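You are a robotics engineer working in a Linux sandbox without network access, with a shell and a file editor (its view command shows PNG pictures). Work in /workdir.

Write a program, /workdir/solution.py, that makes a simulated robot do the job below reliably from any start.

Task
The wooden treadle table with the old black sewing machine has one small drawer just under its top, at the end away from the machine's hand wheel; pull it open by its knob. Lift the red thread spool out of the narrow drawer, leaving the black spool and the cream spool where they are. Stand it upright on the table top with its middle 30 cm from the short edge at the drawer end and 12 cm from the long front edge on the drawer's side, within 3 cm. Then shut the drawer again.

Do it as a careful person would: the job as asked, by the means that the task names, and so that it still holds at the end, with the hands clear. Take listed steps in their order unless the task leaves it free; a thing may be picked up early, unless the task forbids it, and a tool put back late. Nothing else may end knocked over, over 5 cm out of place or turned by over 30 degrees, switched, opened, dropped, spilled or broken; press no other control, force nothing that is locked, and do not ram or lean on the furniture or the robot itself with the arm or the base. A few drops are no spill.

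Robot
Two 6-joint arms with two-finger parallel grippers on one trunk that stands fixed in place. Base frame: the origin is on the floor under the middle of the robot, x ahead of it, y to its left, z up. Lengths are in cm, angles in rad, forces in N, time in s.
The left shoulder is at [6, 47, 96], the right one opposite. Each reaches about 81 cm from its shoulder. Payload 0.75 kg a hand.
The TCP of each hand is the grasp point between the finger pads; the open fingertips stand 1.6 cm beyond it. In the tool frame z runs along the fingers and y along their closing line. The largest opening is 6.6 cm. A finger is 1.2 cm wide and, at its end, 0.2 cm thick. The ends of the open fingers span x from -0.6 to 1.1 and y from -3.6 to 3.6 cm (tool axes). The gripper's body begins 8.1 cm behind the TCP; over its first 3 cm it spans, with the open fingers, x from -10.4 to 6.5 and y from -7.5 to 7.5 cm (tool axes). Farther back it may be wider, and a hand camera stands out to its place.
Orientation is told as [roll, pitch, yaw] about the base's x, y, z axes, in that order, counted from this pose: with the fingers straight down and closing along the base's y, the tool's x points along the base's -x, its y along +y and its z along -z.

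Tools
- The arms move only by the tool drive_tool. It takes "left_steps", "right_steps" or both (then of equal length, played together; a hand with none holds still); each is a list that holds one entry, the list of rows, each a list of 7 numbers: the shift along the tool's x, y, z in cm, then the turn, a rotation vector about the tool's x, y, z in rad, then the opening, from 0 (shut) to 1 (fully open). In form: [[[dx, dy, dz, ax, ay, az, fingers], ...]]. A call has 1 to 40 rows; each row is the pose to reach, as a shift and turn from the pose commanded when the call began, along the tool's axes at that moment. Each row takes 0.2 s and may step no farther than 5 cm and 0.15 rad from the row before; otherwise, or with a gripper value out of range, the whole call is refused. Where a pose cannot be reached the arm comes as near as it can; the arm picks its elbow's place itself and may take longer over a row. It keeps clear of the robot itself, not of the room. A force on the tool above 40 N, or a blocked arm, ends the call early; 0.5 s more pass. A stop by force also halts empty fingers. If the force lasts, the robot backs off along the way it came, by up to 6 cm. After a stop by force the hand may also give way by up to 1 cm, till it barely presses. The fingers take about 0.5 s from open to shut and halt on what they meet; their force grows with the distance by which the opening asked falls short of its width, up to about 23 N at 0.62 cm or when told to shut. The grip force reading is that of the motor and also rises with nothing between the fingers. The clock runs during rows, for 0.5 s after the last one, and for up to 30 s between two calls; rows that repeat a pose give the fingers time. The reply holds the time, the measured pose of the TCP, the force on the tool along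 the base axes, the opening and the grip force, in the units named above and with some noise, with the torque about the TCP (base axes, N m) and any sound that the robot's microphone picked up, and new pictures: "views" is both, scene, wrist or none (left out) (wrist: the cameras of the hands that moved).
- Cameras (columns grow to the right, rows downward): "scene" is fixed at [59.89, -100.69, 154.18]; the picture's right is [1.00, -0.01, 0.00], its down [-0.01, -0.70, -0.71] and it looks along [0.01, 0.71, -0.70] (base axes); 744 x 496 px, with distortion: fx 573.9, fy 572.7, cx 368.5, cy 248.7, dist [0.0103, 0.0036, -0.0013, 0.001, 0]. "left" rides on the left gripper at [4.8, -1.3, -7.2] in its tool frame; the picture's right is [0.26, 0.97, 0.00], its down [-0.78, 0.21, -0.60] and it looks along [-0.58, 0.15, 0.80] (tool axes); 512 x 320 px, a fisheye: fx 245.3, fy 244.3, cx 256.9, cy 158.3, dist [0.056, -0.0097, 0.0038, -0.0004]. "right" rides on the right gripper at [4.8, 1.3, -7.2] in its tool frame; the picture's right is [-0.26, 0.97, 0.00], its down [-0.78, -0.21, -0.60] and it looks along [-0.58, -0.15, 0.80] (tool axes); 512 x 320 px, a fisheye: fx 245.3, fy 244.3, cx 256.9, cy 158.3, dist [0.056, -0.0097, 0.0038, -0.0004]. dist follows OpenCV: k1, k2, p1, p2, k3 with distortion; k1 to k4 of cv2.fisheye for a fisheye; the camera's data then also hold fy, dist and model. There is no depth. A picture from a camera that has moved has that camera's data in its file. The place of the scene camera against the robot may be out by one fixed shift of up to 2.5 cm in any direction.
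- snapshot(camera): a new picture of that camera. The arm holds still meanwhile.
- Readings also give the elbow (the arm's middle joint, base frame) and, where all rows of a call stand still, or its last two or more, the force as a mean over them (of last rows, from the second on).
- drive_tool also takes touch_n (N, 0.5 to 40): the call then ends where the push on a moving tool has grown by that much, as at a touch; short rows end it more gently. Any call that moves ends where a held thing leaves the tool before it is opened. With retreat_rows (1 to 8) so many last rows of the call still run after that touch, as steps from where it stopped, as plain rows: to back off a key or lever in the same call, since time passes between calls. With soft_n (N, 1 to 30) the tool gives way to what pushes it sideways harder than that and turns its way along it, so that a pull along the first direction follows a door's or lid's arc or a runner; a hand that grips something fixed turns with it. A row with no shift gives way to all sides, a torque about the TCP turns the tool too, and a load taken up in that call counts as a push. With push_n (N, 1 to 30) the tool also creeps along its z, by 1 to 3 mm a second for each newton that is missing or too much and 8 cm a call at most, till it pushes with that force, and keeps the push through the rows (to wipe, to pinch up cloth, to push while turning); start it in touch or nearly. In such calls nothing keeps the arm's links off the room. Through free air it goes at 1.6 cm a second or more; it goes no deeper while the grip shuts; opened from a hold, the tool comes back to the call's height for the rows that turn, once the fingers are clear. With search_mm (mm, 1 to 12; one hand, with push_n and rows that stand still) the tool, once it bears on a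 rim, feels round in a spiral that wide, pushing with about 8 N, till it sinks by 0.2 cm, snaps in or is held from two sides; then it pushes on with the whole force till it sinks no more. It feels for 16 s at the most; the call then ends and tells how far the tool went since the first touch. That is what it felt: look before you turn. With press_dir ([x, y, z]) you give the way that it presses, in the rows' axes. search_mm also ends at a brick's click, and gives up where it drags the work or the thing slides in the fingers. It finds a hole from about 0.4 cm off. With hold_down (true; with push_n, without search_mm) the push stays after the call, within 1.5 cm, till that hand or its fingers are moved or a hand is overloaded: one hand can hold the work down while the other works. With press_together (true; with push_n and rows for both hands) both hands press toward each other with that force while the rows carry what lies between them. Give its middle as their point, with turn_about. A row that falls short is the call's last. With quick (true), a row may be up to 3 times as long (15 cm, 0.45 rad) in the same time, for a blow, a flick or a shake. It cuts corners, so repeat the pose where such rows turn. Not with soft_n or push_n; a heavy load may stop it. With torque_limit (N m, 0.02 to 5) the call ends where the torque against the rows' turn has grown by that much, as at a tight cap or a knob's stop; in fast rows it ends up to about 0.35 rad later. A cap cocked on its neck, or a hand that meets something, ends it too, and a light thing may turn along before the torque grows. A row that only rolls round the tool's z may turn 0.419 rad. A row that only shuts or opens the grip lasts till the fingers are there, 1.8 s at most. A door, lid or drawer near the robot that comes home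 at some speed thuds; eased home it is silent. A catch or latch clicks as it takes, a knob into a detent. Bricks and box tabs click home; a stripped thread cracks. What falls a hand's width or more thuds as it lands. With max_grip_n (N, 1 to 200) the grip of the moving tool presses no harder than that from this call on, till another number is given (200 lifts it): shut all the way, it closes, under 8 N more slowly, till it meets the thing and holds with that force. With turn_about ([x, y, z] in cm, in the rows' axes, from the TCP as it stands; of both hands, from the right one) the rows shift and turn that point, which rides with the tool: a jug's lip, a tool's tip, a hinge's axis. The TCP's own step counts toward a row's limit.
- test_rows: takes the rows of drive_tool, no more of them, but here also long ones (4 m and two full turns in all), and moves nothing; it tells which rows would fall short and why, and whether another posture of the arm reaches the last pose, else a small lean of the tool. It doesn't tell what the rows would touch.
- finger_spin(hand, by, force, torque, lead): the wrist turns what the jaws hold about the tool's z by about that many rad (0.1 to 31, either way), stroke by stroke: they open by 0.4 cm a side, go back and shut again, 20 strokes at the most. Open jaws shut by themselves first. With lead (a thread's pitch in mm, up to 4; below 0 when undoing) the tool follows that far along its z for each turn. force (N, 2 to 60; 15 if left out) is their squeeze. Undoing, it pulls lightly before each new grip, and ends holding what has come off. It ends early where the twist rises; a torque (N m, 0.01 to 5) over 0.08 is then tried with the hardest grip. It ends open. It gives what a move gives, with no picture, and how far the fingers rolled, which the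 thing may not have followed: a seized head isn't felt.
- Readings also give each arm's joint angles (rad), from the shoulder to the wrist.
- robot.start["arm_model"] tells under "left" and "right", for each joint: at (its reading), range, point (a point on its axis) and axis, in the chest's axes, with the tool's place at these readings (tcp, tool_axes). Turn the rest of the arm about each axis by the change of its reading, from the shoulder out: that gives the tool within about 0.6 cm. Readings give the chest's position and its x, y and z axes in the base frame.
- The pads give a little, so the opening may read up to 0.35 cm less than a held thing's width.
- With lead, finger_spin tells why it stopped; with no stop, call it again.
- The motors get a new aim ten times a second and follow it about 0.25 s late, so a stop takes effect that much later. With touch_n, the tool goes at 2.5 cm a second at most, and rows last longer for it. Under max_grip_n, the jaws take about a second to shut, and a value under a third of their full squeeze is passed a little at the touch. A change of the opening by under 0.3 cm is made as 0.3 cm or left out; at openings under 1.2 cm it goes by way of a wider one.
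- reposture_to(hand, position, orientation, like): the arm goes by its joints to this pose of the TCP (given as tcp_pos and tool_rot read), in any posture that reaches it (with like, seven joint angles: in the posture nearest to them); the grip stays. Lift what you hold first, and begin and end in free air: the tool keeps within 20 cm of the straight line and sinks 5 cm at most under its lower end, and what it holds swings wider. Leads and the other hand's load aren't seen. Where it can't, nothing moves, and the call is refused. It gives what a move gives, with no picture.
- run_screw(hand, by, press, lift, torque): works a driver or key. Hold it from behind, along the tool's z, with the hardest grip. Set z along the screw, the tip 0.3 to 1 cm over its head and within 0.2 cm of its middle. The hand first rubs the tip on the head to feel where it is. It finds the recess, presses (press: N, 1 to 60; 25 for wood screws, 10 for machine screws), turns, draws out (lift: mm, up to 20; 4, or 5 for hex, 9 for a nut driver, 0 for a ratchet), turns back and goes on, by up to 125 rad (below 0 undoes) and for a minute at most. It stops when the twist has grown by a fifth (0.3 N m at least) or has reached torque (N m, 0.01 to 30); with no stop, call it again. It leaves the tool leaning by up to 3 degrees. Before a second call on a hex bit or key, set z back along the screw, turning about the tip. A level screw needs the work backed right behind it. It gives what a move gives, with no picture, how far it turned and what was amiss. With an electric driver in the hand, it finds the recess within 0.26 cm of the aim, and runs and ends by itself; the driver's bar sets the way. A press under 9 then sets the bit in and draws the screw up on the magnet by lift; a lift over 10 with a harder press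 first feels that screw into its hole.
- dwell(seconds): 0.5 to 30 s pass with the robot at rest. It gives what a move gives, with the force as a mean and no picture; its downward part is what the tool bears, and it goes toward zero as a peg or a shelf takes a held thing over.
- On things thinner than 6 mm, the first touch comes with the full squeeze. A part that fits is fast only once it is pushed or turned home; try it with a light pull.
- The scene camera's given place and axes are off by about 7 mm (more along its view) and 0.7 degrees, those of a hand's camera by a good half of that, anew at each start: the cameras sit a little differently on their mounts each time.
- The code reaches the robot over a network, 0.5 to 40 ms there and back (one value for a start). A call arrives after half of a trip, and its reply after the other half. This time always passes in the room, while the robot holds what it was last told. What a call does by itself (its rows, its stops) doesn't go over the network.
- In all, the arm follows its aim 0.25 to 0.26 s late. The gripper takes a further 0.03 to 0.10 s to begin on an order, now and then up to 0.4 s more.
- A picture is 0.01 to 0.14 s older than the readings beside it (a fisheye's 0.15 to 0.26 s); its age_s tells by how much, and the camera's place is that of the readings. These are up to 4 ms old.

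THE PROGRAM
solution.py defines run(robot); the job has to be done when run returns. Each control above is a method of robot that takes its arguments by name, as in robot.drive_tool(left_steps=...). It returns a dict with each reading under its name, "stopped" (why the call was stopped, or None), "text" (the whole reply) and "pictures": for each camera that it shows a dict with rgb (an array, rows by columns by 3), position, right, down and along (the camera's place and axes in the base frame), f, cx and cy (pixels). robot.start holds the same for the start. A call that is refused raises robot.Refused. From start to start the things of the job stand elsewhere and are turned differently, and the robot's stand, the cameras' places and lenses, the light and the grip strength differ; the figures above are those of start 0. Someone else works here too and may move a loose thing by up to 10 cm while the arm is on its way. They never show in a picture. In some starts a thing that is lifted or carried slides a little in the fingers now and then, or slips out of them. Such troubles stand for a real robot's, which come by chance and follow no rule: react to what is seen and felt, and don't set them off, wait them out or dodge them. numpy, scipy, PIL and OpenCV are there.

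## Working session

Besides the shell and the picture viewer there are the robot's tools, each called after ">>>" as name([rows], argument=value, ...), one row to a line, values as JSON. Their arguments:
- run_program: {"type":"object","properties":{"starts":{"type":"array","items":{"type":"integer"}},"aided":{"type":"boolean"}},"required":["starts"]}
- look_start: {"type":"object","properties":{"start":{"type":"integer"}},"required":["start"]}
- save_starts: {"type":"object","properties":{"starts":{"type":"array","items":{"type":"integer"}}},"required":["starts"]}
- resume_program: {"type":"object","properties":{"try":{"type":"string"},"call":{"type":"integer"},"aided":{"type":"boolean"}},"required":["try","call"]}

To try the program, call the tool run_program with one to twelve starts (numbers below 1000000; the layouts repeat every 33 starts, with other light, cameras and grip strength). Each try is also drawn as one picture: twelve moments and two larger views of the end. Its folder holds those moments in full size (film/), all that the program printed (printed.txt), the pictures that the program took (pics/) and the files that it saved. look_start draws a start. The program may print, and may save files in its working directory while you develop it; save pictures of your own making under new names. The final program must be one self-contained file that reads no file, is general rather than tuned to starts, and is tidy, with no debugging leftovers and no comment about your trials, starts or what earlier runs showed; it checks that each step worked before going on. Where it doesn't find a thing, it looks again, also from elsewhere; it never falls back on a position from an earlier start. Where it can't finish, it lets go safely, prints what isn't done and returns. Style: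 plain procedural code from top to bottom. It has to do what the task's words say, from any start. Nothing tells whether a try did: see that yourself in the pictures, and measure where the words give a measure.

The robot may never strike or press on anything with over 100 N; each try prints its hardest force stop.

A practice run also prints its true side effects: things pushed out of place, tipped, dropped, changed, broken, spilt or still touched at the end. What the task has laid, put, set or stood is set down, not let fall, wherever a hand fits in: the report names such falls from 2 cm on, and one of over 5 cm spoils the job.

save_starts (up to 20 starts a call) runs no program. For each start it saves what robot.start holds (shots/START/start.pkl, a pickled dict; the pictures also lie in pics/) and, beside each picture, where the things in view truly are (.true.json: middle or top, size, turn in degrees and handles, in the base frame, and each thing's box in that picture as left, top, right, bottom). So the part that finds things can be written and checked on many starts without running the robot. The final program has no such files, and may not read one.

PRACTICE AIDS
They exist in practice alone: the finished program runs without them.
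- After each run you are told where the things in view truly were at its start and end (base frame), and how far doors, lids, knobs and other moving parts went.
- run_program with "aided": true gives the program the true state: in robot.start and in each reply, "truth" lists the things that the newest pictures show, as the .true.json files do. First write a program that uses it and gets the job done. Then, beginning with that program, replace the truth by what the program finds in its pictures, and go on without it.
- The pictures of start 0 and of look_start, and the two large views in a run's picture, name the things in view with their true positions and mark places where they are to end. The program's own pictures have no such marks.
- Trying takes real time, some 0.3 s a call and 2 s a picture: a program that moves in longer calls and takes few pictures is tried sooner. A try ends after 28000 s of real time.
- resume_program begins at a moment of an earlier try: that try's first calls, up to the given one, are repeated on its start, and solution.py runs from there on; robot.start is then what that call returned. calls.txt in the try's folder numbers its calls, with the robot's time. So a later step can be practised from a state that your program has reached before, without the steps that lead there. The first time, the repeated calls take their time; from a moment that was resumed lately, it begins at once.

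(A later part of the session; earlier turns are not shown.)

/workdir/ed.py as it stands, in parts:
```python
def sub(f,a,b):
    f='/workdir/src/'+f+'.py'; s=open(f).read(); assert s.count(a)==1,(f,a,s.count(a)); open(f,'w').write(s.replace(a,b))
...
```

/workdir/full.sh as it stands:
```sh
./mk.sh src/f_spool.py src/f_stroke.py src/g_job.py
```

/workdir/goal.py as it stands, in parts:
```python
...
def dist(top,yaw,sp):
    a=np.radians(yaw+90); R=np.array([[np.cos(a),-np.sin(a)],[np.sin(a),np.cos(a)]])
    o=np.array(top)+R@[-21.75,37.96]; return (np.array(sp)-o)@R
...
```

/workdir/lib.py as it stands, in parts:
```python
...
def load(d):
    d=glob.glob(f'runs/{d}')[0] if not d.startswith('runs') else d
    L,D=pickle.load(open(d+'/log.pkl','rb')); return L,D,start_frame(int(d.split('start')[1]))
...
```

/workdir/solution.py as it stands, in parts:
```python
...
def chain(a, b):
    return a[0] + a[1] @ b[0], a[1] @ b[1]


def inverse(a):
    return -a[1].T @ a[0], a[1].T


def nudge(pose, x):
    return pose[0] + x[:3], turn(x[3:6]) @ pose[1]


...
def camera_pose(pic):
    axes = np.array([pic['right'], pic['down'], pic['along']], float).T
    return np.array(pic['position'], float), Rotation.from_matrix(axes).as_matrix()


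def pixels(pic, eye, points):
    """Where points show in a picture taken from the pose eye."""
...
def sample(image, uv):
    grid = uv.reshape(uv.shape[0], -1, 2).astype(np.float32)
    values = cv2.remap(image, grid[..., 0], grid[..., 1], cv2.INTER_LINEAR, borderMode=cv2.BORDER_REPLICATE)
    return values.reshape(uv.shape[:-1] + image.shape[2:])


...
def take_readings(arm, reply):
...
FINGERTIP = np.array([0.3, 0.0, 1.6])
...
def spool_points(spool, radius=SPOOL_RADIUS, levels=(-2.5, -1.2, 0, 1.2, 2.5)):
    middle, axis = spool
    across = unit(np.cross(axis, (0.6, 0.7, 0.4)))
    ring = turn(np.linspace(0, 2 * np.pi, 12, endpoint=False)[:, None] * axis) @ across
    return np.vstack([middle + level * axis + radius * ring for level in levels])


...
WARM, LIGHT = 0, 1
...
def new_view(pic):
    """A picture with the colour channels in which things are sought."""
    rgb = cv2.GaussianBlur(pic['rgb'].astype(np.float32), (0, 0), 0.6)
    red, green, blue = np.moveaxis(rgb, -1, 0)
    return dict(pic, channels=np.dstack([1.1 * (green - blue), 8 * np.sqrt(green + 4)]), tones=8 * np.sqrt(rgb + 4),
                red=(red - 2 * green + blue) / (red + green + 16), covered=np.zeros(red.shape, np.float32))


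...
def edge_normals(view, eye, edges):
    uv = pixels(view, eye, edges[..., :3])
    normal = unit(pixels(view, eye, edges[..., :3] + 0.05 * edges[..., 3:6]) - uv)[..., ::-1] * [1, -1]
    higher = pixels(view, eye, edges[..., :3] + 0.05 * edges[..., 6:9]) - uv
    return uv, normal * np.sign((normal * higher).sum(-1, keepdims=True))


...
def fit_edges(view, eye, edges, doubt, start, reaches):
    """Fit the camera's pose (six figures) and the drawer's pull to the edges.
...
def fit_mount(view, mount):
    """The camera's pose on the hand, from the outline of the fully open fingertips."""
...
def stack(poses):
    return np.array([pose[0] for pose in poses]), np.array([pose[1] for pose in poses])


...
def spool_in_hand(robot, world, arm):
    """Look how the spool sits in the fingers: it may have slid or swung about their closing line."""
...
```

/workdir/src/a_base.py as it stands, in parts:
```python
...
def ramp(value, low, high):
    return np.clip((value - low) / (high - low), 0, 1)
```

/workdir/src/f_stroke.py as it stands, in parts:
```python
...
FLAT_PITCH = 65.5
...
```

```bash
cd /workdir && cat > s17.py <<'E'
import pickle,numpy as np,sys,cv2
from solution import *
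np.set_printoptions(precision=2,suppress=True,linewidth=170)
ims=[]
for d,h in (('052_start107','left'),('043_start33','right')):
    log,data=pickle.load(open('runs/'+d+'/log.pkl','rb'))
    looks=[k for k in data if k['kind']=='look' and k['hand']==h]
    print(d)
    for k in looks[:16]: print(k['n'],k['mount'][0],k['eye'][0]-k['prior'][0],round(k['width'],2),round(k['share'],2))
    br=new_view(log[0][2]['pictures'][h])['channels']
    for k in looks[:14]:
        v=new_view(log[k['n']][2]['pictures'][h])
        if k['width']>6.57: br=np.maximum(br,v['channels'])
    for src in (br[...,1]*2,):
        im=cv2.resize(np.dstack([np.clip(src,0,255)]*3).astype('u1'),None,fx=2,fy=2,interpolation=cv2.INTER_CUBIC)
        for side in (-1,1):
            a,b=np.array([-0.155,side*3.287,1.6]),np.array([0.779,side*3.287,1.6]); c=b+[0,side*.294,0]
            inner,outer=np.array([-0.353,side*.095,-1]),np.array([.217,side*.38,-1])
            P=np.vstack([np.linspace(a,b,4),np.linspace(a,a+3*inner,6),np.linspace(c,c+3*outer,6)])
            for u in pixels(v,looks[13]['mount'],P): cv2.circle(im,tuple((u*2+.5).round().astype(int)),2,(0,0,255),-1)
        ims.append(im[100:560])
cv2.imwrite('z.png',np.vstack(ims))
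E
python3 s17.py
```

```text
052_start107
5 [ 5.06 -1.19 -7.48] [-0.21 -1.07  0.9 ] 6.59 0.96
7 [ 5.29 -1.43 -8.03] [-0.12  0.45 -0.48] 6.59 0.86
9 [ 5.29 -1.43 -8.03] [ 0.02  0.29 -0.05] 6.59 0.79
11 [ 5.29 -1.43 -8.03] [-0.15  0.17 -0.07] 6.59 0.72
25 [ 5.29 -1.43 -8.03] [ 0.09 -0.09 -0.09] 6.56 0.78
28 [ 5.29 -1.43 -8.03] [ 0.04  0.01 -0.09] 6.56 0.49
43 [ 5.09 -1.17 -7.41] [0.01 0.4  0.28] 6.59 0.64
45 [ 5.09 -1.17 -7.41] [-0.04 -0.23  0.81] 6.59 0.97
47 [ 5.09 -1.17 -7.4 ] [-0.25 -0.01  0.18] 6.59 0.98
49 [ 5.09 -1.17 -7.4 ] [-0.24  0.3  -0.18] 6.59 0.93
51 [ 5.09 -1.17 -7.4 ] [-0.45 -0.34 -0.03] 6.59 0.87
54 [ 4.8  -1.62 -6.9 ] [-0.65 -0.47  0.09] 6.59 0.93
56 [ 4.8  -1.62 -6.9 ] [-0.42 -0.26  0.09] 6.59 0.94
69 [ 4.81 -1.61 -6.91] [0.04 0.45 0.74] 6.59 0.95
71 [ 4.81 -1.61 -6.91] [0.18 0.53 0.44] 6.59 0.83
73 [ 4.81 -1.61 -6.91] [-0.38  0.3  -0.14] 6.59 0.87
043_start33
5 [ 4.78  1.44 -7.  ] [-3.29 -1.41  1.37] 6.6 0.84
7 [ 4.79  1.44 -7.01] [-0.2   0.3  -0.08] 6.6 0.78
9 [ 4.79  1.44 -7.02] [-0.32 -0.27 -0.23] 6.6 0.65
11 [ 4.78  1.44 -7.02] [ 0.1  -0.04 -0.06] 6.6 0.58
24 [ 4.78  1.44 -7.02] [-0.05  0.19  0.04] 6.58 0.64
27 [ 4.77  1.44 -7.  ] [-0.02 -0.06 -0.1 ] 6.58 0.77
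41 [ 4.77  1.44 -7.  ] [-0.01  0.05 -0.15] 6.6 0.72
43 [ 4.77  1.44 -7.  ] [ 0.04 -0.16 -0.15] 6.6 0.64
58 [ 4.77  1.44 -7.  ] [ 0.01 -0.11 -0.14] 6.58 0.66
61 [ 4.79  1.44 -7.04] [0.21 0.15 0.58] 6.58 0.84
63 [ 4.79  1.44 -7.04] [0.3  0.12 0.29] 6.58 0.82
65 [ 4.79  1.44 -7.04] [-0.11 -0.09 -0.34] 6.58 0.83
67 [ 4.79  1.44 -7.04] [-0.3  -0.11 -0.15] 6.58 0.92
70 [ 4.79  1.44 -7.04] [-0.28  0.53 -0.12] 6.58 0.73
72 [ 4.79  1.44 -7.04] [-0.15  0.34 -0.16] 6.58 0.77
94 [ 4.81  1.44 -7.07] [ 0.4  -0.27  0.62] 6.58 0.89
```

View /workdir/z.png

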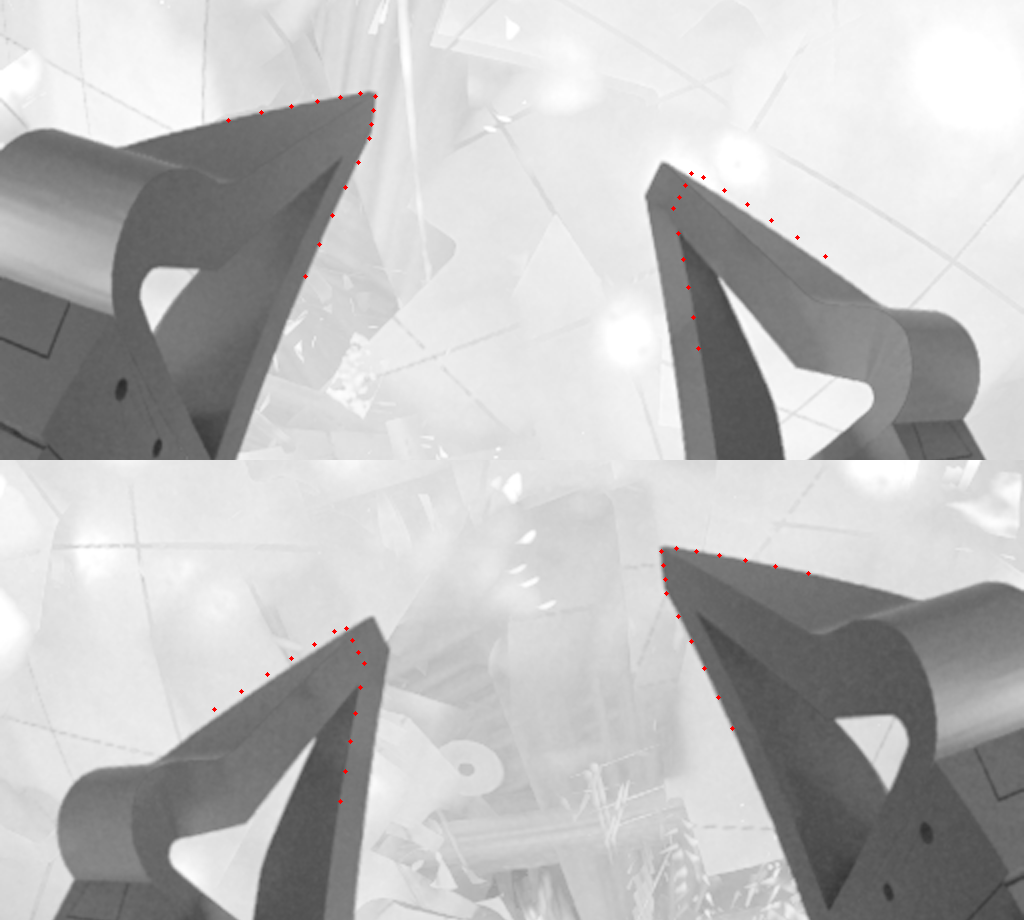

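```bash
cd /workdir && cp -r src src_bak8 && cat ed.py && PYTHONPATH=. python3 - <<'E'
from ed import sub
sub('d_see','''    edges = np.vstack(rows)
    uv, normal = edge_normals(view, mount, edges)
    shifts = np.stack(np.meshgrid(np.arange(-32.0, 33, 2), np.arange(-32.0, 33, 2)), -1).reshape(-1, 1, 2)
    light = view['channels'][..., LIGHT].copy()
    contrast = sample(light, uv + shifts + 4 * normal) - sample(light, uv + shifts - 4 * normal)
    shift = shifts[np.argmax(np.clip(contrast, -10, 25).sum(1)), 0]
    doubt, start = np.array([0.4] * 3 + [0.004] * 3 + [1e-3]), np.zeros(7)
    start[:3] = -mount[1][:, :2] @ shift * np.linalg.norm(FINGERTIP - mount[0]) / view['f']
    z = fit_edges(view, mount, edges, np.diag(doubt), start / doubt, (8, 5, 3, 3))[0]
    return nudge(mount, doubt * z)
''','''    edges, light, guesses = np.vstack(rows), view['channels'][..., LIGHT].copy(), []
    shifts = np.stack(np.meshgrid(np.arange(-36.0, 37, 2), np.arange(-36.0, 37, 2)), -1).reshape(-1, 1, 2)
    for nearer in np.arange(-0.24, 0.25, 0.03):
        position = mount[0] + nearer * (FINGERTIP - mount[0])
        uv, normal = edge_normals(view, (position, mount[1]), edges)
        contrast = sample(light, uv + shifts + 3 * normal) - sample(light, uv + shifts - 3 * normal)
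        scores = np.clip(contrast, -10, 30).sum(1)
        aside = mount[1][:, :2] @ shifts[np.argmax(scores), 0] * np.linalg.norm(FINGERTIP - position) / view['f']
        guesses.append((scores.max() - 400 * abs(nearer), position - aside - mount[0]))
    doubt = np.array([0.5] * 3 + [0.004] * 3 + [1e-3])
    start = np.r_[max(guesses, key=lambda guess: guess[0])[1], np.zeros(4)] / doubt
    return nudge(mount, doubt * fit_edges(view, mount, edges, np.diag(doubt), start, (6, 4, 3, 3))[0])
''')
E
cp solution.py old_sol.py; ./full.sh; cat > s18.py <<'E'
import pickle,numpy as np,sys,glob,time
import solution as S, old_sol as O
from multiprocessing import Pool
np.set_printoptions(precision=2,suppress=True,linewidth=170)
def given(st,h):
    arm={'name':h}; S.take_readings(arm,st); return S.chain(S.inverse(arm['read']),S.camera_pose(st['pictures'][h]))
def job(d):
    out=[]
    try: log,data=pickle.load(open(d+'/log.pkl','rb'))
    except: return out
    if log[0][2].get('t',0)>1 or 'left' not in log[0][2]['pictures']: return out
    for h in S.HANDS:
        pics=[r['pictures'][h] for n,k,r in log[1:] if n=='snapshot' and h in r['pictures'] and r.get(h+'_gripper_width',6.6)>6.57]
        ns={k['n'] for k in data if k.get('kind')=='look' and k['hand']==h and k['width']>6.57}
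        pics=[log[n][2]['pictures'][h] for n in sorted(ns)][:10]
        if len(pics)<3: continue
        g=given(log[0][2],h); br=S.new_view(log[0][2]['pictures'][h])['channels']; a=[];b=[]
        for p in pics:
            v=S.new_view(p); br=np.maximum(br,v['channels']); v=dict(v,channels=br)
            a.append(S.fit_mount(v,g)[0]-g[0]); b.append(O.fit_mount(v,g)[0]-g[0])
        a=np.array(a);b=np.array(b)
        out.append((d[5:],h,a[-1],abs(a-a[-1]).max(),abs(b-a[-1]).max()))
    return out
ds={}
for d in sorted(glob.glob('runs/0[2-9]*_start*')): ds[d.split('_')[1]]=d if __import__('os').path.exists(d+'/log.pkl') and __import__('os').path.getsize(d+'/log.pkl')>8e6 or d.split('_')[1] not in ds else ds[d.split('_')[1]]
res=sum(Pool(4).map(job,list(ds.values())),[])
print(len(res),'sd',np.std([r[2] for r in res],axis=0),'mean',np.mean([r[2] for r in res],axis=0))
for r in res:
    if r[3]>0.06 or r[4]>0.08: print(r[0],r[1],r[2],round(r[3],2),round(r[4],2))
E
nproc; time python3 s18.py
```

```text
def sub(f,a,b):
    f='/workdir/src/'+f+'.py'; s=open(f).read(); assert s.count(a)==1,(f,a,s.count(a)); open(f,'w').write(s.replace(a,b))
def swap(f,name,new):
    import re
    f='/workdir/src/'+f+'.py'; s=open(f).read(); m=re.search(r'^def '+name+r'\(.*?\n\n\n',s,re.S|re.M); assert m,name
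    open(f,'w').write(s[:m.start()]+(new.strip('\n')+'\n\n\n' if new else '')+s[m.end():])
2
88 sd [0.35 0.23 0.4 ] mean [-0.05 -0.01  0.09]
039_start18 left [ 0.65 -0.1  -1.08] 0.02 1.23
039_start31 left [-0.79  0.52  0.7 ] 0.0 0.56
043_start33 right [ 0.56 -0.06 -1.02] 0.02 1.1
041_start47 left [-0.84 -0.05  0.75] 0.01 0.33
052_start107 left [ 0.44 -0.14 -0.84] 0.04 1.17
052_start224 right [-0.54 -0.3   0.94] 0.0 0.69
real	0m25.673s
user	0m48.260s
sys	0m1.877s
```

```bash
cd /workdir && PYTHONPATH=. python3 - <<'E'
from ed import sub
sub('f_stroke','''    worth = 0.4 * ramp(FLAT_PITCH - pitch, 2, 10) + 0.4 * ramp(over, 0, 0.9) + 0.3 * lift - (veer / 50)**2 - 0.6
''','''    worth = 0.4 * ramp(FLAT_PITCH - pitch, 2, 10) + 0.4 * ramp(over, 0, 0.9) + 0.2 * ramp(slope, 3, 20)
    worth += 0.3 * lift - (veer / 50)**2 - 0.75
''')
E
./full.sh
```

```text
(no output)
```

>>> run_program(starts=[107,132,133,136,138,144,146,149,151,155,160,162], aided=false)

```text
start 107: the program ran to its end; ended at 446 s after 197 calls; force stops 0; side effects: none; picture: runs/053_start107/film.png
truly, at the start (base frame, cm): treadle table drawer middle [60.1, -2.3, 68.4], slid to 0.0 (shut 0.0, open 22.5); treadle table top top [55.9, -29.7, 76.0], turned -115.0 degrees; old sewing machine hand wheel middle [56.9, -54.6, 89.2], turned to -0.0 degrees (shut 0.0, open 360.0)
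truly, at the end (base frame, cm): treadle table drawer middle [60.1, -2.3, 68.4], slid to -0.0 (shut 0.0, open 22.5); thread spool middle [50.1, -18.1, 78.5], turned -95.0 degrees; treadle table top top [55.9, -29.7, 76.0], turned -115.0 degrees; old sewing machine hand wheel middle [56.9, -54.6, 89.2], turned to -0.0 degrees (shut 0.0, open 360.0)
truly, parts that move: treadle table drawer slides from 0 (shut) to 225 (open) mm: 0 at the start, 0 to 225 on the way, -0 at the end; old sewing machine hand wheel turns from 0 (shut) to 360 (open) degrees: -0 at the start, -0 to -0 on the way, -0 at the end
Done: the red spool stands at its place and the drawer is shut.

start 132: the program ran to its end; ended at 354 s after 162 calls; force stops 0; side effects: none; picture: runs/053_start132/film.png
truly, at the start (base frame, cm): treadle table drawer middle [59.1, 5.8, 68.4], slid to 0.0 (shut 0.0, open 22.5); treadle table top top [75.5, -16.5, 76.0], turned -70.0 degrees
truly, at the end (base frame, cm): treadle table drawer middle [59.1, 5.8, 68.4], slid to -0.0 (shut 0.0, open 22.5); thread spool middle [63.7, -12.3, 78.5], turned 143.0 degrees; treadle table top top [75.5, -16.5, 76.0], turned -70.0 degrees
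truly, parts that move: treadle table drawer slides from 0 (shut) to 225 (open) mm: 0 at the start, 0 to 224.3 on the way, -0 at the end; old sewing machine hand wheel turns from 0 (shut) to 360 (open) degrees: -0 at the start, -0 to -0 on the way, -0 at the end
Done: the red spool stands at its place and the drawer is shut.

start 133: the program ran to its end; ended at 444 s after 206 calls; force stops 1, the hardest at 40 N; side effects: none; picture: runs/053_start133/film.png
truly, at the start (base frame, cm): treadle table drawer middle [59.1, 5.9, 68.4], slid to 0.0 (shut 0.0, open 22.5); treadle table top top [75.5, -16.5, 76.0], turned -70.0 degrees
truly, at the end (base frame, cm): treadle table drawer middle [59.1, 5.9, 68.4], slid to -0.0 (shut 0.0, open 22.5); thread spool middle [61.7, -12.1, 78.5], turned -6.0 degrees; treadle table top top [75.5, -16.5, 76.0], turned -70.0 degrees
truly, parts that move: treadle table drawer slides from 0 (shut) to 225 (open) mm: 0 at the start, 0 to 225 on the way, -0 at the end; old sewing machine hand wheel turns from 0 (shut) to 360 (open) degrees: -0 at the start, -0 to -0 on the way, -0 at the end
Done: the red spool stands at its place and the drawer is shut.

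start 136: the program ran to its end; ended at 726 s after 314 calls; force stops 0; side effects: none; picture: runs/053_start136/film.png
truly, at the start (base frame, cm): treadle table drawer middle [60.1, -2.3, 68.4], slid to 0.0 (shut 0.0, open 22.5); treadle table top top [55.9, -29.7, 76.0], turned -115.0 degrees; old sewing machine hand wheel middle [56.9, -54.6, 89.2], turned to -0.0 degrees (shut 0.0, open 360.0)
truly, at the end (base frame, cm): treadle table drawer middle [60.1, -2.3, 68.4], slid to -0.0 (shut 0.0, open 22.5); thread spool middle [50.6, -17.8, 78.5], turned -130.0 degrees; treadle table top top [55.9, -29.7, 76.0], turned -115.0 degrees; old sewing machine hand wheel middle [56.9, -54.6, 89.2], turned to -0.0 degrees (shut 0.0, open 360.0)
truly, parts that move: treadle table drawer slides from 0 (shut) to 225 (open) mm: 0 at the start, 0 to 225 on the way, -0 at the end; old sewing machine hand wheel turns from 0 (shut) to 360 (open) degrees: -0 at the start, -0 to -0 on the way, -0 at the end
Done: the red spool stands at its place and the drawer is shut.

start 138: the program ran to its end; ended at 585 s after 282 calls; force stops 0; side effects: none; picture: runs/053_start138/film.png
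truly, at the start (base frame, cm): treadle table drawer middle [59.1, 10.8, 68.4], slid to 0.0 (shut 0.0, open 22.5); treadle table top top [75.5, -11.5, 76.0], turned -70.0 degrees
truly, at the end (base frame, cm): treadle table drawer middle [59.1, 10.8, 68.4], slid to 0.0 (shut 0.0, open 22.5); thread spool middle [63.2, -7.9, 78.5], turned 8.0 degrees; treadle table top top [75.5, -11.5, 76.0], turned -70.0 degrees
truly, parts that move: treadle table drawer slides from 0 (shut) to 225 (open) mm: 0 at the start, 0 to 225 on the way, 0 at the end; old sewing machine hand wheel turns from 0 (shut) to 360 (open) degrees: -0 at the start, -0 to -0 on the way, -0 at the end
Done: the red spool stands at its place and the drawer is shut.

start 144: the program ran to its end; ended at 751 s after 324 calls; force stops 1, the hardest at 40 N; side effects: none; picture: runs/053_start144/film.png
truly, at the start (base frame, cm): treadle table drawer middle [59.1, 5.8, 68.4], slid to 0.0 (shut 0.0, open 22.5); treadle table top top [75.5, -16.5, 76.0], turned -70.0 degrees
truly, at the end (base frame, cm): treadle table drawer middle [59.1, 5.8, 68.4], slid to -0.0 (shut 0.0, open 22.5); thread spool middle [63.8, -12.5, 78.5], turned 100.0 degrees; treadle table top top [75.5, -16.5, 76.0], turned -70.0 degrees
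truly, parts that move: treadle table drawer slides from 0 (shut) to 225 (open) mm: 0 at the start, 0 to 225 on the way, -0 at the end; old sewing machine hand wheel turns from 0 (shut) to 360 (open) degrees: -0 at the start, -0 to -0 on the way, -0 at the end
Done: the red spool stands at its place and the drawer is shut.

start 146: the program ran to its end; ended at 350 s after 161 calls; force stops 1, the hardest at 42 N; side effects: none; picture: runs/053_start146/film.png
truly, at the start (base frame, cm): treadle table drawer middle [60.1, -2.3, 68.4], slid to 0.0 (shut 0.0, open 22.5); treadle table top top [55.9, -29.7, 76.0], turned -115.0 degrees; old sewing machine hand wheel middle [56.9, -54.6, 89.2], turned to -0.0 degrees (shut 0.0, open 360.0)
truly, at the end (base frame, cm): treadle table drawer middle [60.1, -2.3, 68.4], slid to -0.0 (shut 0.0, open 22.5); thread spool middle [51.1, -18.3, 78.5], turned 170.0 degrees; treadle table top top [55.9, -29.7, 76.0], turned -115.0 degrees; old sewing machine hand wheel middle [56.9, -54.6, 89.2], turned to -0.0 degrees (shut 0.0, open 360.0)
truly, parts that move: treadle table drawer slides from 0 (shut) to 225 (open) mm: 0 at the start, 0 to 225 on the way, -0 at the end; old sewing machine hand wheel turns from 0 (shut) to 360 (open) degrees: -0 at the start, -0 to -0 on the way, -0 at the end
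Done: the red spool stands at its place and the drawer is shut.

start 149: the program ran to its end; ended at 581 s after 273 calls; force stops 0; side effects: none; picture: runs/053_start149/film.png
truly, at the start (base frame, cm): treadle table drawer middle [59.1, 10.8, 68.4], slid to 0.0 (shut 0.0, open 22.5); treadle table top top [75.5, -11.5, 76.0], turned -70.0 degrees
truly, at the end (base frame, cm): treadle table drawer middle [59.1, 10.8, 68.4], slid to -0.0 (shut 0.0, open 22.5); thread spool middle [63.6, -7.4, 78.5], turned 82.0 degrees; treadle table top top [75.5, -11.5, 76.0], turned -70.0 degrees
truly, parts that move: treadle table drawer slides from 0 (shut) to 225 (open) mm: 0 at the start, 0 to 225 on the way, -0 at the end; old sewing machine hand wheel turns from 0 (shut) to 360 (open) degrees: -0 at the start, -0 to -0 on the way, -0 at the end
Done: the red spool stands at its place and the drawer is shut.

start 151: the program ran to its end; ended at 320 s after 144 calls; force stops 0; side effects: none; picture: runs/053_start151/film.png
truly, at the start (base frame, cm): treadle table drawer middle [59.1, 5.8, 68.4], slid to 0.0 (shut 0.0, open 22.5); treadle table top top [75.5, -16.5, 76.0], turned -70.0 degrees
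truly, at the end (base frame, cm): treadle table drawer middle [59.1, 5.8, 68.4], slid to -0.0 (shut 0.0, open 22.5); thread spool middle [63.6, -12.5, 78.5], turned 50.0 degrees; treadle table top top [75.5, -16.5, 76.0], turned -70.0 degrees
truly, parts that move: treadle table drawer slides from 0 (shut) to 225 (open) mm: 0 at the start, 0 to 225 on the way, -0 at the end; old sewing machine hand wheel turns from 0 (shut) to 360 (open) degrees: -0 at the start, -0 to -0 on the way, -0 at the end
Done: the red spool stands at its place and the drawer is shut.

start 155: the program ran to its end; ended at 481 s after 221 calls; force stops 1, the hardest at 40 N; side effects: none; picture: runs/053_start155/film.png
truly, at the start (base frame, cm): treadle table drawer middle [60.1, -2.3, 68.4], slid to 0.0 (shut 0.0, open 22.5); treadle table top top [55.9, -29.7, 76.0], turned -115.0 degrees
truly, at the end (base frame, cm): treadle table drawer middle [60.1, -2.3, 68.4], slid to -0.0 (shut 0.0, open 22.5); thread spool middle [50.2, -18.2, 78.5], turned 135.0 degrees; treadle table top top [55.9, -29.7, 76.0], turned -115.0 degrees; old sewing machine hand wheel middle [56.9, -54.6, 89.2], turned to -0.0 degrees (shut 0.0, open 360.0)
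truly, parts that move: treadle table drawer slides from 0 (shut) to 225 (open) mm: 0 at the start, 0 to 225 on the way, -0 at the end; old sewing machine hand wheel turns from 0 (shut) to 360 (open) degrees: -0 at the start, -0 to -0 on the way, -0 at the end
Done: the red spool stands at its place and the drawer is shut.

start 160: the program ran to its end; ended at 422 s after 180 calls; force stops 1, the hardest at 40 N; side effects: none; picture: runs/053_start160/film.png
truly, at the start (base frame, cm): treadle table drawer middle [59.1, 5.8, 68.4], slid to 0.0 (shut 0.0, open 22.5); treadle table top top [75.5, -16.5, 76.0], turned -70.0 degrees
truly, at the end (base frame, cm): treadle table drawer middle [59.1, 5.8, 68.4], slid to 0.0 (shut 0.0, open 22.5); thread spool middle [63.5, -12.7, 78.5], turned -53.0 degrees; treadle table top top [75.5, -16.5, 76.0], turned -70.0 degrees
truly, parts that move: treadle table drawer slides from 0 (shut) to 225 (open) mm: 0 at the start, 0 to 225 on the way, 0 at the end; old sewing machine hand wheel turns from 0 (shut) to 360 (open) degrees: -0 at the start, -0 to -0 on the way, -0 at the end
Done: the red spool stands at its place and the drawer is shut.

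start 162: the program ran to its end; ended at 354 s after 158 calls; force stops 0; side effects: none; picture: runs/053_start162/film.png
truly, at the start (base frame, cm): treadle table drawer middle [60.1, -2.3, 68.4], slid to 0.0 (shut 0.0, open 22.5); treadle table top top [55.9, -29.7, 76.0], turned -115.0 degrees
truly, at the end (base frame, cm): treadle table drawer middle [60.1, -2.3, 68.4], slid to -0.0 (shut 0.0, open 22.5); thread spool middle [51.2, -17.9, 78.5], turned 46.0 degrees; treadle table top top [55.9, -29.7, 76.0], turned -115.0 degrees; old sewing machine hand wheel middle [56.9, -54.6, 89.2], turned to -0.0 degrees (shut 0.0, open 360.0)
truly, parts that move: treadle table drawer slides from 0 (shut) to 225 (open) mm: 0 at the start, 0 to 225 on the way, -0 at the end; old sewing machine hand wheel turns from 0 (shut) to 360 (open) degrees: -0 at the start, -0 to -0 on the way, -0 at the end
Done: the red spool stands at its place and the drawer is shut.
```

```bash
cd /workdir && cat goal.py; python3 - <<'E'
from goal import dist
A=((55.9,-29.7),-115);B=((75.5,-16.5),-70);C=((75.5,-11.5),-70)
for s,t,p in ((107,A,(50.1,-18.1)),(132,B,(63.7,-12.3)),(133,B,(61.7,-12.1)),(136,A,(50.6,-17.8)),(138,C,(63.2,-7.9)),(144,B,(63.8,-12.5)),(146,A,(51.1,-18.3)),(149,C,(63.6,-7.4)),(151,B,(63.6,-12.5)),(155,A,(50.2,-18.2)),(160,B,(63.5,-12.7)),(162,A,(51.2,-17.9))): print(s,dist(*t,p))
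E
grep -E "pinched|in hand|stand plan|carried|red on top|  feel" runs/053_start133/notes.txt | tail -22 | cut -c1-170
```

```text
import sys,numpy as np
def dist(top,yaw,sp):
    a=np.radians(yaw+90); R=np.array([[np.cos(a),-np.sin(a)],[np.sin(a),np.cos(a)]])
    o=np.array(top)+R@[-21.75,37.96]; return (np.array(sp)-o)@R
if __name__=='__main__':
  for n,top,yaw,sp in [(2,(62.9,-22.6),-115,(57.3,-11.0)),(3,(75.5,-16.5),-70,(62.9,-12.4)),(5,(75.5,-16.5),-70,(63.5,-13.0)),(7,(75.5,-11.5),-70,(63.5,-7.6)),(9,(55.9,-29.7),-115,(50.3,-18.4)),(10,(75.5,-16.5),-70,(63.6,-13.0)),(11,(55.9,-36.8),-115,(50.6,-25.5)),(13,(75.5,-16.5),-70,(62.7,-12.3))]:
    p=dist(top,yaw,sp); print(n,p.round(2),np.linalg.norm(p-[12,-30]).round(2))
107 [ 11.591043   -29.89801559]
132 [ 12.09811168 -29.9774533 ]
133 [ 10.28713046 -29.10547449]
136 [ 11.91741141 -29.41481412]
138 [ 11.42305328 -30.3702588 ]
144 [ 12.12367691 -30.19959384]
146 [ 12.58187444 -29.65665888]
149 [ 11.9699404  -30.03722055]
151 [ 11.93573839 -30.13118981]
155 [ 11.7239356  -29.94638454]
160 [ 11.7733651  -30.28492632]
162 [ 12.50345791 -29.25187394]
[137]   feel [5.35, -13.98, 6.75] [0.02, 0.01, -0.31] [-1.4, -0.4, -7.8] 
[138]   feel [5.38, -14.0, 6.19] [0.19, -0.1, 0.33] [-2.7, -2.1, 3.9] 
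[139]   feel [5.41, -14.02, 5.62] [-0.08, 0.05, -0.04] [-11.6, -18.7, 3.9] 
[140]   feel [5.45, -14.04, 5.05] [0.11, 0.04, 0.25] [-5.8, -5.5, 4.7] 
[141]   feel [5.48, -14.06, 4.48] [0.09, -0.12, 0.12] [-8.4, -10.3, 4.3] 
[142]   feel [5.51, -14.08, 3.91] [0.05, -0.14, 0.04] [-5.1, -6.2, 5.3] 
[143]   feel [5.54, -14.1, 3.34] [-0.08, -0.12, -0.21] [-13.1, -18.1, 5.5] 
[144]   feel [5.58, -14.12, 2.77] [0.01, 0.13, 0.15] [-6.5, -6.1, 5.3] 
[147] pinched 2.94
[150] in hand [0.14, 0.0, 0.13] [-0.72, 0.0, -0.7] [-0.18, -0.23, 0.47, 0.0] 21.28 [17.46]
[150] stand plan [12.0, -30.0] [0.71, -0.07, -0.7] ease 1.53 axis [0.0, -0.0, 1.0]
[151] carried [11.94, -29.9, 3.6] 2.94 1.0
[152] in hand [-0.04, -0.23, 0.6] [-0.72, 0.0, -0.7] [-0.59, 0.01, 1.06, 0.0] 18.53 [16.01]
[152] stand plan [12.0, -30.0] [0.68, -0.22, -0.7] ease 1.66 axis [-0.0, 0.0, 1.0]
[153] carried [11.95, -29.96, 3.58] 2.94 1.0
[154] in hand [-0.63, -0.23, 1.65] [-0.72, 0.0, -0.7] [-0.01, -0.0, 0.06, -0.0] 19.63 [19.53]
[154] stand plan [12.0, -30.0] [0.68, -0.22, -0.7] ease 1.74 axis [-0.0, -0.0, 1.0]
[156]   feel [10.49, -29.13, 3.36] [-0.01, 0.17, -0.02] [-15.2, -13.3, 6.9] 
[157]   feel [10.49, -29.18, 3.07] [0.12, 0.15, 0.31] [-1.1, 1.6, 3.8] 
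[158]   feel [10.48, -29.24, 2.79] [0.09, -0.02, 0.24] [-9.3, -6.8, 5.6] 
[165] red on top [10.47, -29.3, 2.5, 0.0, 0.0, 1.0, 77.68, 31.74]
[204] red on top [10.43, -29.14, 2.5, 0.0, 0.0, 1.0, 70.24, 29.05]
```

```bash
cd /workdir && cat src/d_spools.py; grep -h "in hand" runs/05[23]_*/notes.txt | sed -E 's/.*\] (\[[^]]*\]) ([-0-9.]+) \[([-0-9.]+)\]$/\1 \2 \3/' | awk '{printf "%s; ", $0} END{print ""}' | cut -c1-2500
cat > s19.py <<'E'
import pickle,numpy as np,sys,cv2
from solution import *
ims=[]
for d in sys.argv[1:]:
    log,data=pickle.load(open('runs/'+d+'/log.pkl','rb'))
    for k in [k for k in data if k['kind']=='held'][:3]:
        pic=log[k['n']][2]['pictures'][k['hand']]; im=cv2.resize((255*(pic['rgb'][...,::-1]/255.)**.7).astype('u1'),None,fx=2,fy=2,interpolation=cv2.INTER_CUBIC)
        for sp,c in ((k['held'],(0,255,0)),(k['new'],(255,255,0))):
            for u in pixels(pic,k['mount'],spool_points(sp,levels=(-2.5,2.5))): cv2.circle(im,tuple((u*2+.5).round().astype(int)),2,c,-1)
        ims.append(im[100:560,250:750])
while len(ims)%3: ims.append(ims[0]*0)
cv2.imwrite('z.png',np.vstack([np.hstack(ims[i:i+3]) for i in range(0,len(ims),3)]))
E
python3 s19.py 053_start133 053_start132
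```

```text
# ---------------------------------------------------------------- finding the spools

def arc(radius, level, count, spread=np.pi):
    """Points on a spool, each with its outward side, in the axes: toward the camera, across, along the spool."""
    angles = (np.arange(count) + 0.5) * 2 * spread / count - spread
    outward = np.c_[np.cos(angles), np.sin(angles), np.zeros(count)]
    return np.c_[radius * outward + level * UP, outward]


SPOOL_RIMS = np.vstack([arc(SPOOL_RADIUS, 2.5, 20), arc(SPOOL_RADIUS, 2.1, 6, 1.0),
                        arc(THREAD_RADIUS, -2.1, 6, 1.0), arc(SPOOL_RADIUS, -2.5, 6, 1.2)])
SPOOL_HOLE = np.vstack([arc(0.12, 2.5, 3), arc(0.55, 2.5, 6)])
SPOOL_THREAD = np.vstack([arc(THREAD_RADIUS, level, 3, 1.1) for level in (-1.85, -1.4, -0.5, 0.5, 1.2, 1.6)])
SPOOL_WOOD = np.vstack([arc(SPOOL_RADIUS, 2.3, 3, 1.1), arc(SPOOL_RADIUS, -2.3, 3, 1.1), arc(1.0, 2.5, 3)])


def spool_signs(world, view, middles, axes, known, reach):
    """For each of these places: how well the view shows a spool's outline there, and how much red thread."""
    eye = view['eye']
    offset = eye[0] - middles
    axes = axes * np.sign((offset * axes).sum(1, keepdims=True))
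    across = unit(np.cross(axes, offset))
    frames = np.stack([np.cross(across, axes), across, axes], 1)
    aside, above = (frames[:, 0] * offset).sum(1)[:, None], (axes * offset).sum(1)[:, None]
    lean = np.minimum(THREAD_RADIUS / aside, 0.95) * np.ones(12)
    outward = np.stack([lean, np.sqrt(1 - lean**2) * np.repeat([-1, 1], 6), 0 * lean], -1)
    sides = np.concatenate([THREAD_RADIUS * outward + np.tile(np.linspace(-1.8, 1.8, 6), 2)[:, None] * UP, outward], -1)

    def shown(local):
        points = middles[:, None] + local[..., :3] @ frames
        uv = pixels(view, eye, points)
        share = (2.5 - local[..., 2]) / np.maximum(above - local[..., 2], 1e-3)
        shaded = np.hypot(local[..., 0] + share * (aside - local[..., 0]), local[..., 1] * (1 - share)) < SPOOL_RADIUS + 0.1
        shaded = np.where(local[..., 2] < 2, shaded, above < 3)
        return points, uv, clear_in(view, uv) & ~hidden(world, eye[0], points, known, 0.15) & ~shaded

    outline = 0.0
    for local, tangents in ((SPOOL_RIMS, np.cross(UP, SPOOL_RIMS[:, 3:]) @ frames), (sides, axes[:, None])):
        points, uv, seen = shown(local)
        tangent = reach * unit(pixels(view, eye, points + 0.05 * tangents) - uv)
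        normal = tangent[..., ::-1] * [1, -1]
        crosswise, lengthwise = [np.linalg.norm(sample(view['tones'], uv + step) - sample(view['tones'], uv - step), axis=-1)
                                 for step in (normal, tangent)]
        outline += (seen * ((crosswise - lengthwise) / (crosswise + lengthwise + 8) - 0.15)).sum(1)
    _, uv, seen = shown(SPOOL_HOLE)
    light = sample(view['tones'], uv)[..., 0]
    dark = np.sort(light[:, 3:], 1)[:, 1] / light[:, :3].mean(1)
    outline += seen.all(1) * (8 * ramp(dark, 1.0, 1.5) - 1)
    thread = 0.0
    for local, weight in ((SPOOL_THREAD, 1), (SPOOL_WOOD, -1)):
        _, uv, seen = shown(local)
        thread += weight * (seen * (ramp(sample(view['red'], uv), 0.03, 0.22) - 0.15)).sum(1)
    return outline, thread


def best_spool(world, views, middles, axes, known, reach, red=True):
    """The likeliest of these places for the red spool or for another one, its score, and its share of red thread."""
    axes = np.broadcast_to(axes, middles.shape)
    outline, thread = np.sum([spool_signs(world, view, middles, axes, known, reach) for view in views], axis=0)
    score = outline + (0.7 * thread if red else -0.7 * np.maximum(thread, 0))
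    for middle, _ in known:
        score[np.linalg.norm(middles - middle, axis=1) < 2.8] = -99
    best = np.argmax(score)
    return (middles[best], axes[best]), score[best], thread[best]


def level_grid(low, high, level, step):
    ticks = [np.arange(a, b + 1e-6, step) for a, b in zip(low, high)]
    return np.stack(np.meshgrid(*ticks, [level]), -1).reshape(-1, 3)


def drawer_grid(world, level, step):
    room = WALL_INNER - SPOOL_RADIUS + 0.2
    return level_grid((DRAWER_FRONT + 1.3 - world['pulled'], DRAWER_V - room),
                      (DRAWER_BACK - 1.3 - world['pulled'], DRAWER_V + room), level, step)


def refine_spool(world, views, spool, known, span=0.3, red=True):
    for span, step, reach in ((span, 0.1, 3.0), (0.12, 0.03, 1.5)):
        middles = level_grid(spool[0][:2] - span, spool[0][:2] + span, spool[0][2], step)
        axes = [spool[1]] if upright(spool[1]) else turn(np.linspace(-step, step, 5)[:, None] * UP) @ spool[1]
        fit = max((best_spool(world, views, middles, axis, known, reach, red) for axis in axes), key=lambda fit: fit[1])
        spool = fit[0]
    return fit


def find_standing(world, views):
    """The spools that stand in the drawer, each with its score and how red it is."""
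    found, grid = [], drawer_grid(world, STANDING_LEVEL, 0.25)
    for _ in range(3):
        known, red = [spool for spool, _, _ in found], not any(map(is_red, found))
        spool, score, _ = best_spool(world, views, grid, UP, known, 3.5, red)
        if score > 6:
            found.append(refine_spool(world, views, spool, known, red=red))
    note('standing', *[np.r_[s[0][:2], a, b] for s, a, b in found])  # DEV
    return found


def find_red_on(world, views, grid, known):
    """The red spool, standing or lying where the views are reddest over this grid on a surface."""
    points, redness = grid[None] + SPOOL_RADIUS * UP, 0.0
    for view in views:
        uv = pixels(view, view['eye'], points)
        patches = cv2.blur(ramp(view['red'], 0.18, 0.33), (13, 13))
        redness += sample(patches, uv) * clear_in(view, uv) * ~hidden(world, view['eye'][0], points, known)
    place, fits = grid[np.argmax(redness)], []
    for axis in (UP, *level_way(np.arange(0.0, 180, 12))):
        middles = level_grid(place[:2] - 3.3, place[:2] + 3.3, place[2] + half_height(axis), 0.3)
        fits.append(best_spool(world, views, middles, axis, known, 3.5))
    return refine_spool(world, views, max(fits, key=likelihood)[0], known)


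def likelihood(fit):
    """A half hidden spool is taken to stand unless it looks much more like a lying one."""
    return fit[1] + 6 * upright(fit[0][1])


def is_red(fit):
    return fit[1] + fit[2] > 20 and fit[2] > 4


[-0.09, -0.09, 0.25, 0.0] 38.5 33.15; [0.0, 0.0, 0.01, 0.0] 40.66 40.53; [-0.16, 0.05, 0.14, -0.03] 35.88 29.61; [-0.02, -0.05, 0.03, 0.06] 34.79 32.31; [0.0, 0.01, 0.01, -0.01] 35.92 35.51; [0.01, -0.19, -0.1, 0.01] 30.41 16.55; [-0.07, 0.06, 0.07, -0.01] 32.01 32.0; [-0.14, -0.01, 0.16, -0.01] 36.23 32.46; [-0.01, 0.01, 0.06, 0.01] 34.9 33.79; [-0.41, -0.06, 0.15, -0.01] 30.58 14.1; [0.06, -0.11, -0.06, -0.01] 30.42 27.76; [-0.13, 0.1, 0.04, -0.0] 31.85 28.38; [0.26, -0.08, 0.2, -0.02] 29.94 10.54; [-0.07, -0.3, 0.43, 0.02] 19.87 13.27; [0.0, 0.01, -0.11, 0.02] 20.36 20.42; [-0.22, 0.05, 0.04, 0.0] 36.02 30.52; [0.11, 0.01, -0.11, -0.03] 32.59 31.87; [0.35, 0.04, -0.15, 0.0] 22.96 18.96; [0.14, 0.04, 0.09, -0.0] 23.57 21.92; [-0.12, 0.11, 0.1, -0.01] 32.77 27.77; [-0.01, -0.08, -0.04, 0.02] 28.11 24.89; [-0.16, 0.06, 0.31, -0.0] 13.45 3.12; [0.06, -0.03, -0.17, 0.03] 11.59 11.21; [-0.04, -0.17, 0.03, 0.0] 20.97 19.48; [0.0, 0.0, -0.01, -0.0] 21.04 21.06; [-0.06, -0.02, 0.04, 0.0] 33.23 31.94; [0.02, -0.05, 0.43, -0.02] 33.44 19.87; [-0.19, -0.11, 0.04, 0.01] 33.86 30.07; [0.02, 0.19, 0.01, 0.0] 33.69 31.78; [-0.18, -0.23, 0.47, 0.0] 21.28 17.46; [-0.59, 0.01, 1.06, 0.0] 18.53 16.01; [-0.01, -0.0, 0.06, -0.0] 19.63 19.53; [-0.11, 0.02, 0.07, -0.02] 37.82 30.95; [-0.09, -0.04, 0.09, 0.05] 33.8 31.21; [-0.04, 0.05, -0.22, 0.0] 29.57 18.03; [0.19, -0.05, -0.22, -0.03] 29.0 28.31; [-0.02, -0.07, 0.05, -0.02] 39.43 37.25; [-0.04, -0.03, -0.03, -0.02] 38.91 35.66; [-0.03, -0.05, 0.01, -0.03] 39.01 35.22; [-0.09, 0.05, 0.2, 0.06] 32.83 30.66; [-0.02, -0.05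, -0.06, -0.02] 38.83 36.16; [-0.16, 0.02, -0.08, -0.11] 23.32 19.12; [0.02, 0.03, -0.03, -0.0] 25.8 24.67; [-0.03, -0.01, 0.07, -0.0] 33.71 33.25; [-0.05, -0.02, 0.02, 0.02] 34.25 32.43; [0.15, 0.01, 0.06, -0.01] 37.17 24.67; [0.01, -0.04, 0.05, -0.01] 37.17 36.54; [-0.19, 0.0, 0.04, 0.03] 33.41 20.41; [-0.21, 0.1, 0.22, -0.0] 34.22 33.5; [-0.26, -0.05, 0.01, -0.0] 23.8 13.27; [0.06, 0.02, -0.05, 0.01] 27.17 26.53; [-0.22, -0.07, 0.17, -0.01] 33.1 20.83; [0.02, -0.04, -0.07, 0.04] 34.05 32.99; [-0.09, 0.09, 0.03, -0.03] 31.77 26.88; [0.01, 0.01, 0.08, 0.04] 34.86 33.13; [0.1, -0.11, 0.04, 0.0] 19.03 16.42; [-0.19, -0.09, 0.4, -0.0] 19.43 16.67; [-0.03, 0.03, -0.02, -0.0] 36.42 31.66; [-0.03, -0.08, -0.01, 0.01] 33.12 30.9; [-0.25, -0.01, 0.32, -0.0] 33.86 32.45; [0.01, 0.0, -0.01, 0.0] 34.42 34.37; [0.09, 0.04, -0.16, -0.01] 34.45 33.42; [0.14, 0.06, -0.25, -0.0] 32.15 30.94; [-0.16, -0.07, 0.17, 0.0] 32.24 31
```

View /workdir/z.png

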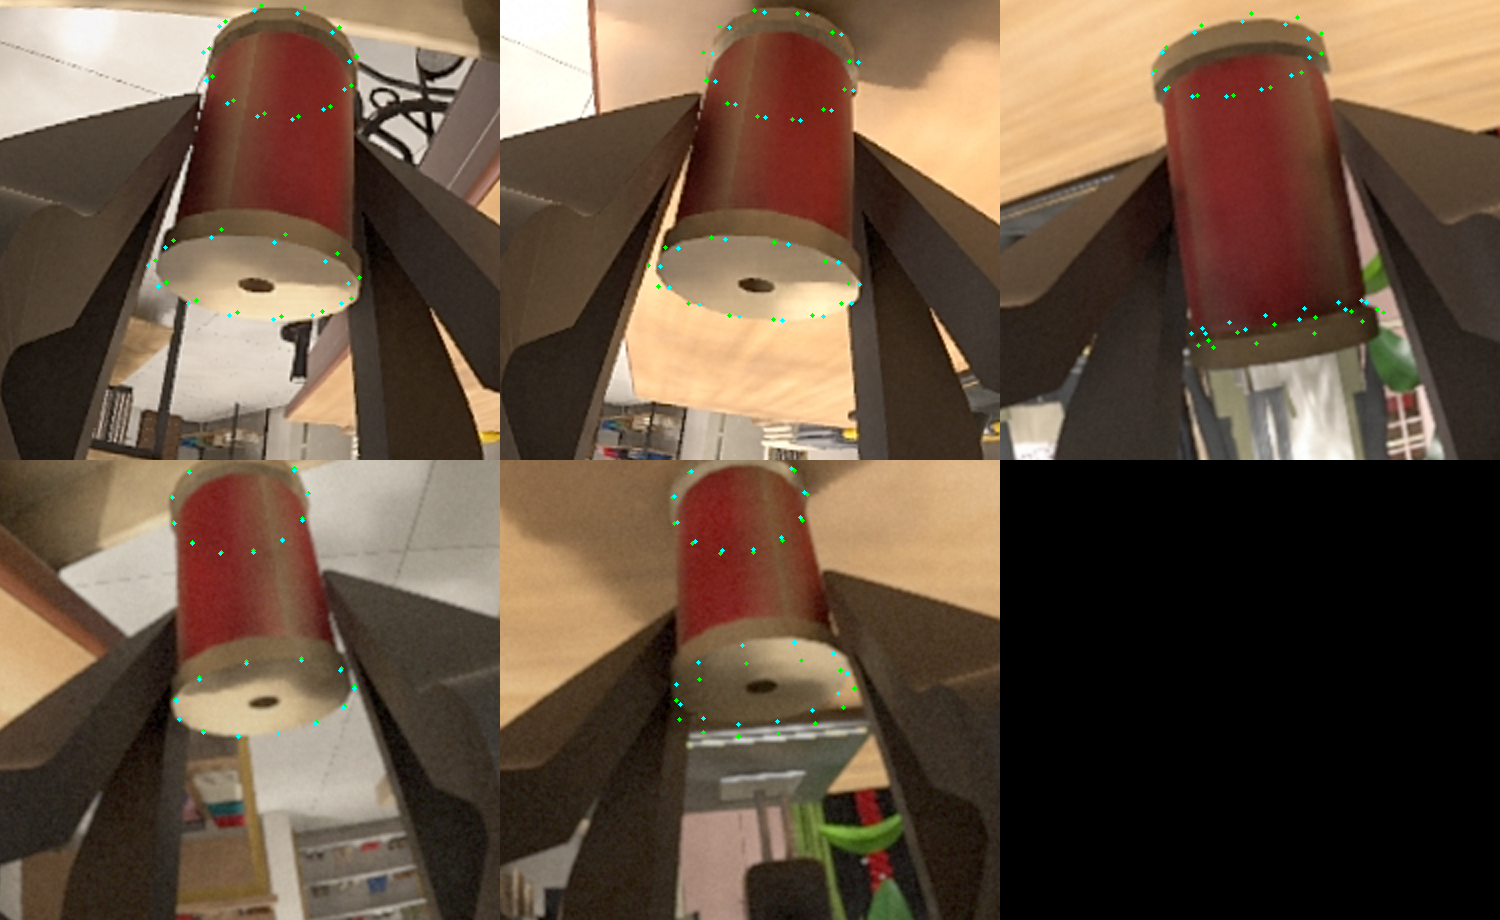

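```bash
cd /workdir && cp solution.py old_sol.py && PYTHONPATH=. python3 - <<'E'
from ed import sub
sub('f_spool','''        return np.sum(signs, axis=(0, 1)) / 2 - 2 * np.linalg.norm(rows[:, :3], axis=1) - 15 * abs(rows[:, 3])
''','''        along, across = abs(rows[:, :3] @ held[1]), np.linalg.norm(np.cross(rows[:, :3], held[1]), axis=1)
        return np.sum(signs, axis=(0, 1)) / 2 - 2 * along - 7 * across - 15 * abs(rows[:, 3])
''')
E
./full.sh; cat > s20.py <<'E'
import pickle,numpy as np,sys,glob,os
import solution as S, old_sol as O
from multiprocessing import Pool
np.set_printoptions(precision=2,suppress=True,linewidth=170)
def job(d):
    out=[]
    if 'in hand' not in (open(d+'/notes.txt').read() if os.path.exists(d+'/notes.txt') else ''): return out
    log,data=pickle.load(open(d+'/log.pkl','rb'))
    for k in [k for k in data if k['kind']=='held']:
        class R:
            def snapshot(s,camera): return log[k['n']][2]
        r=[]
        for M in (S,O):
            M.tool_pose=lambda w,a:k['pose']
            r.append(M.spool_in_hand(R(),{'pulled':22.5},{'name':k['hand'],'mount':k['mount'],'width':k['width'],'held':k['held']}))
        out.append((d[5:],k['n'],*[np.r_[(x[0]-k['held'][0]),np.degrees(np.arccos(min(1,x[1]@k['held'][1])))] for x in r]))
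    return out
res=sum(Pool(2).map(job,sorted(glob.glob('runs/0[3-9]*_start*'))),[])
print(len(res))
for r in res:
    if max(np.linalg.norm(x[:3])+x[3]/20 for x in r[2:])>0.75: print(*r)
E
time python3 s20.py
```

```text
210
053_start133 152 [-0.14  0.   -0.14  0.07] [-0.58  0.01  1.06  0.04]
real	2m25.988s
user	4m35.754s
sys	0m1.171s
```

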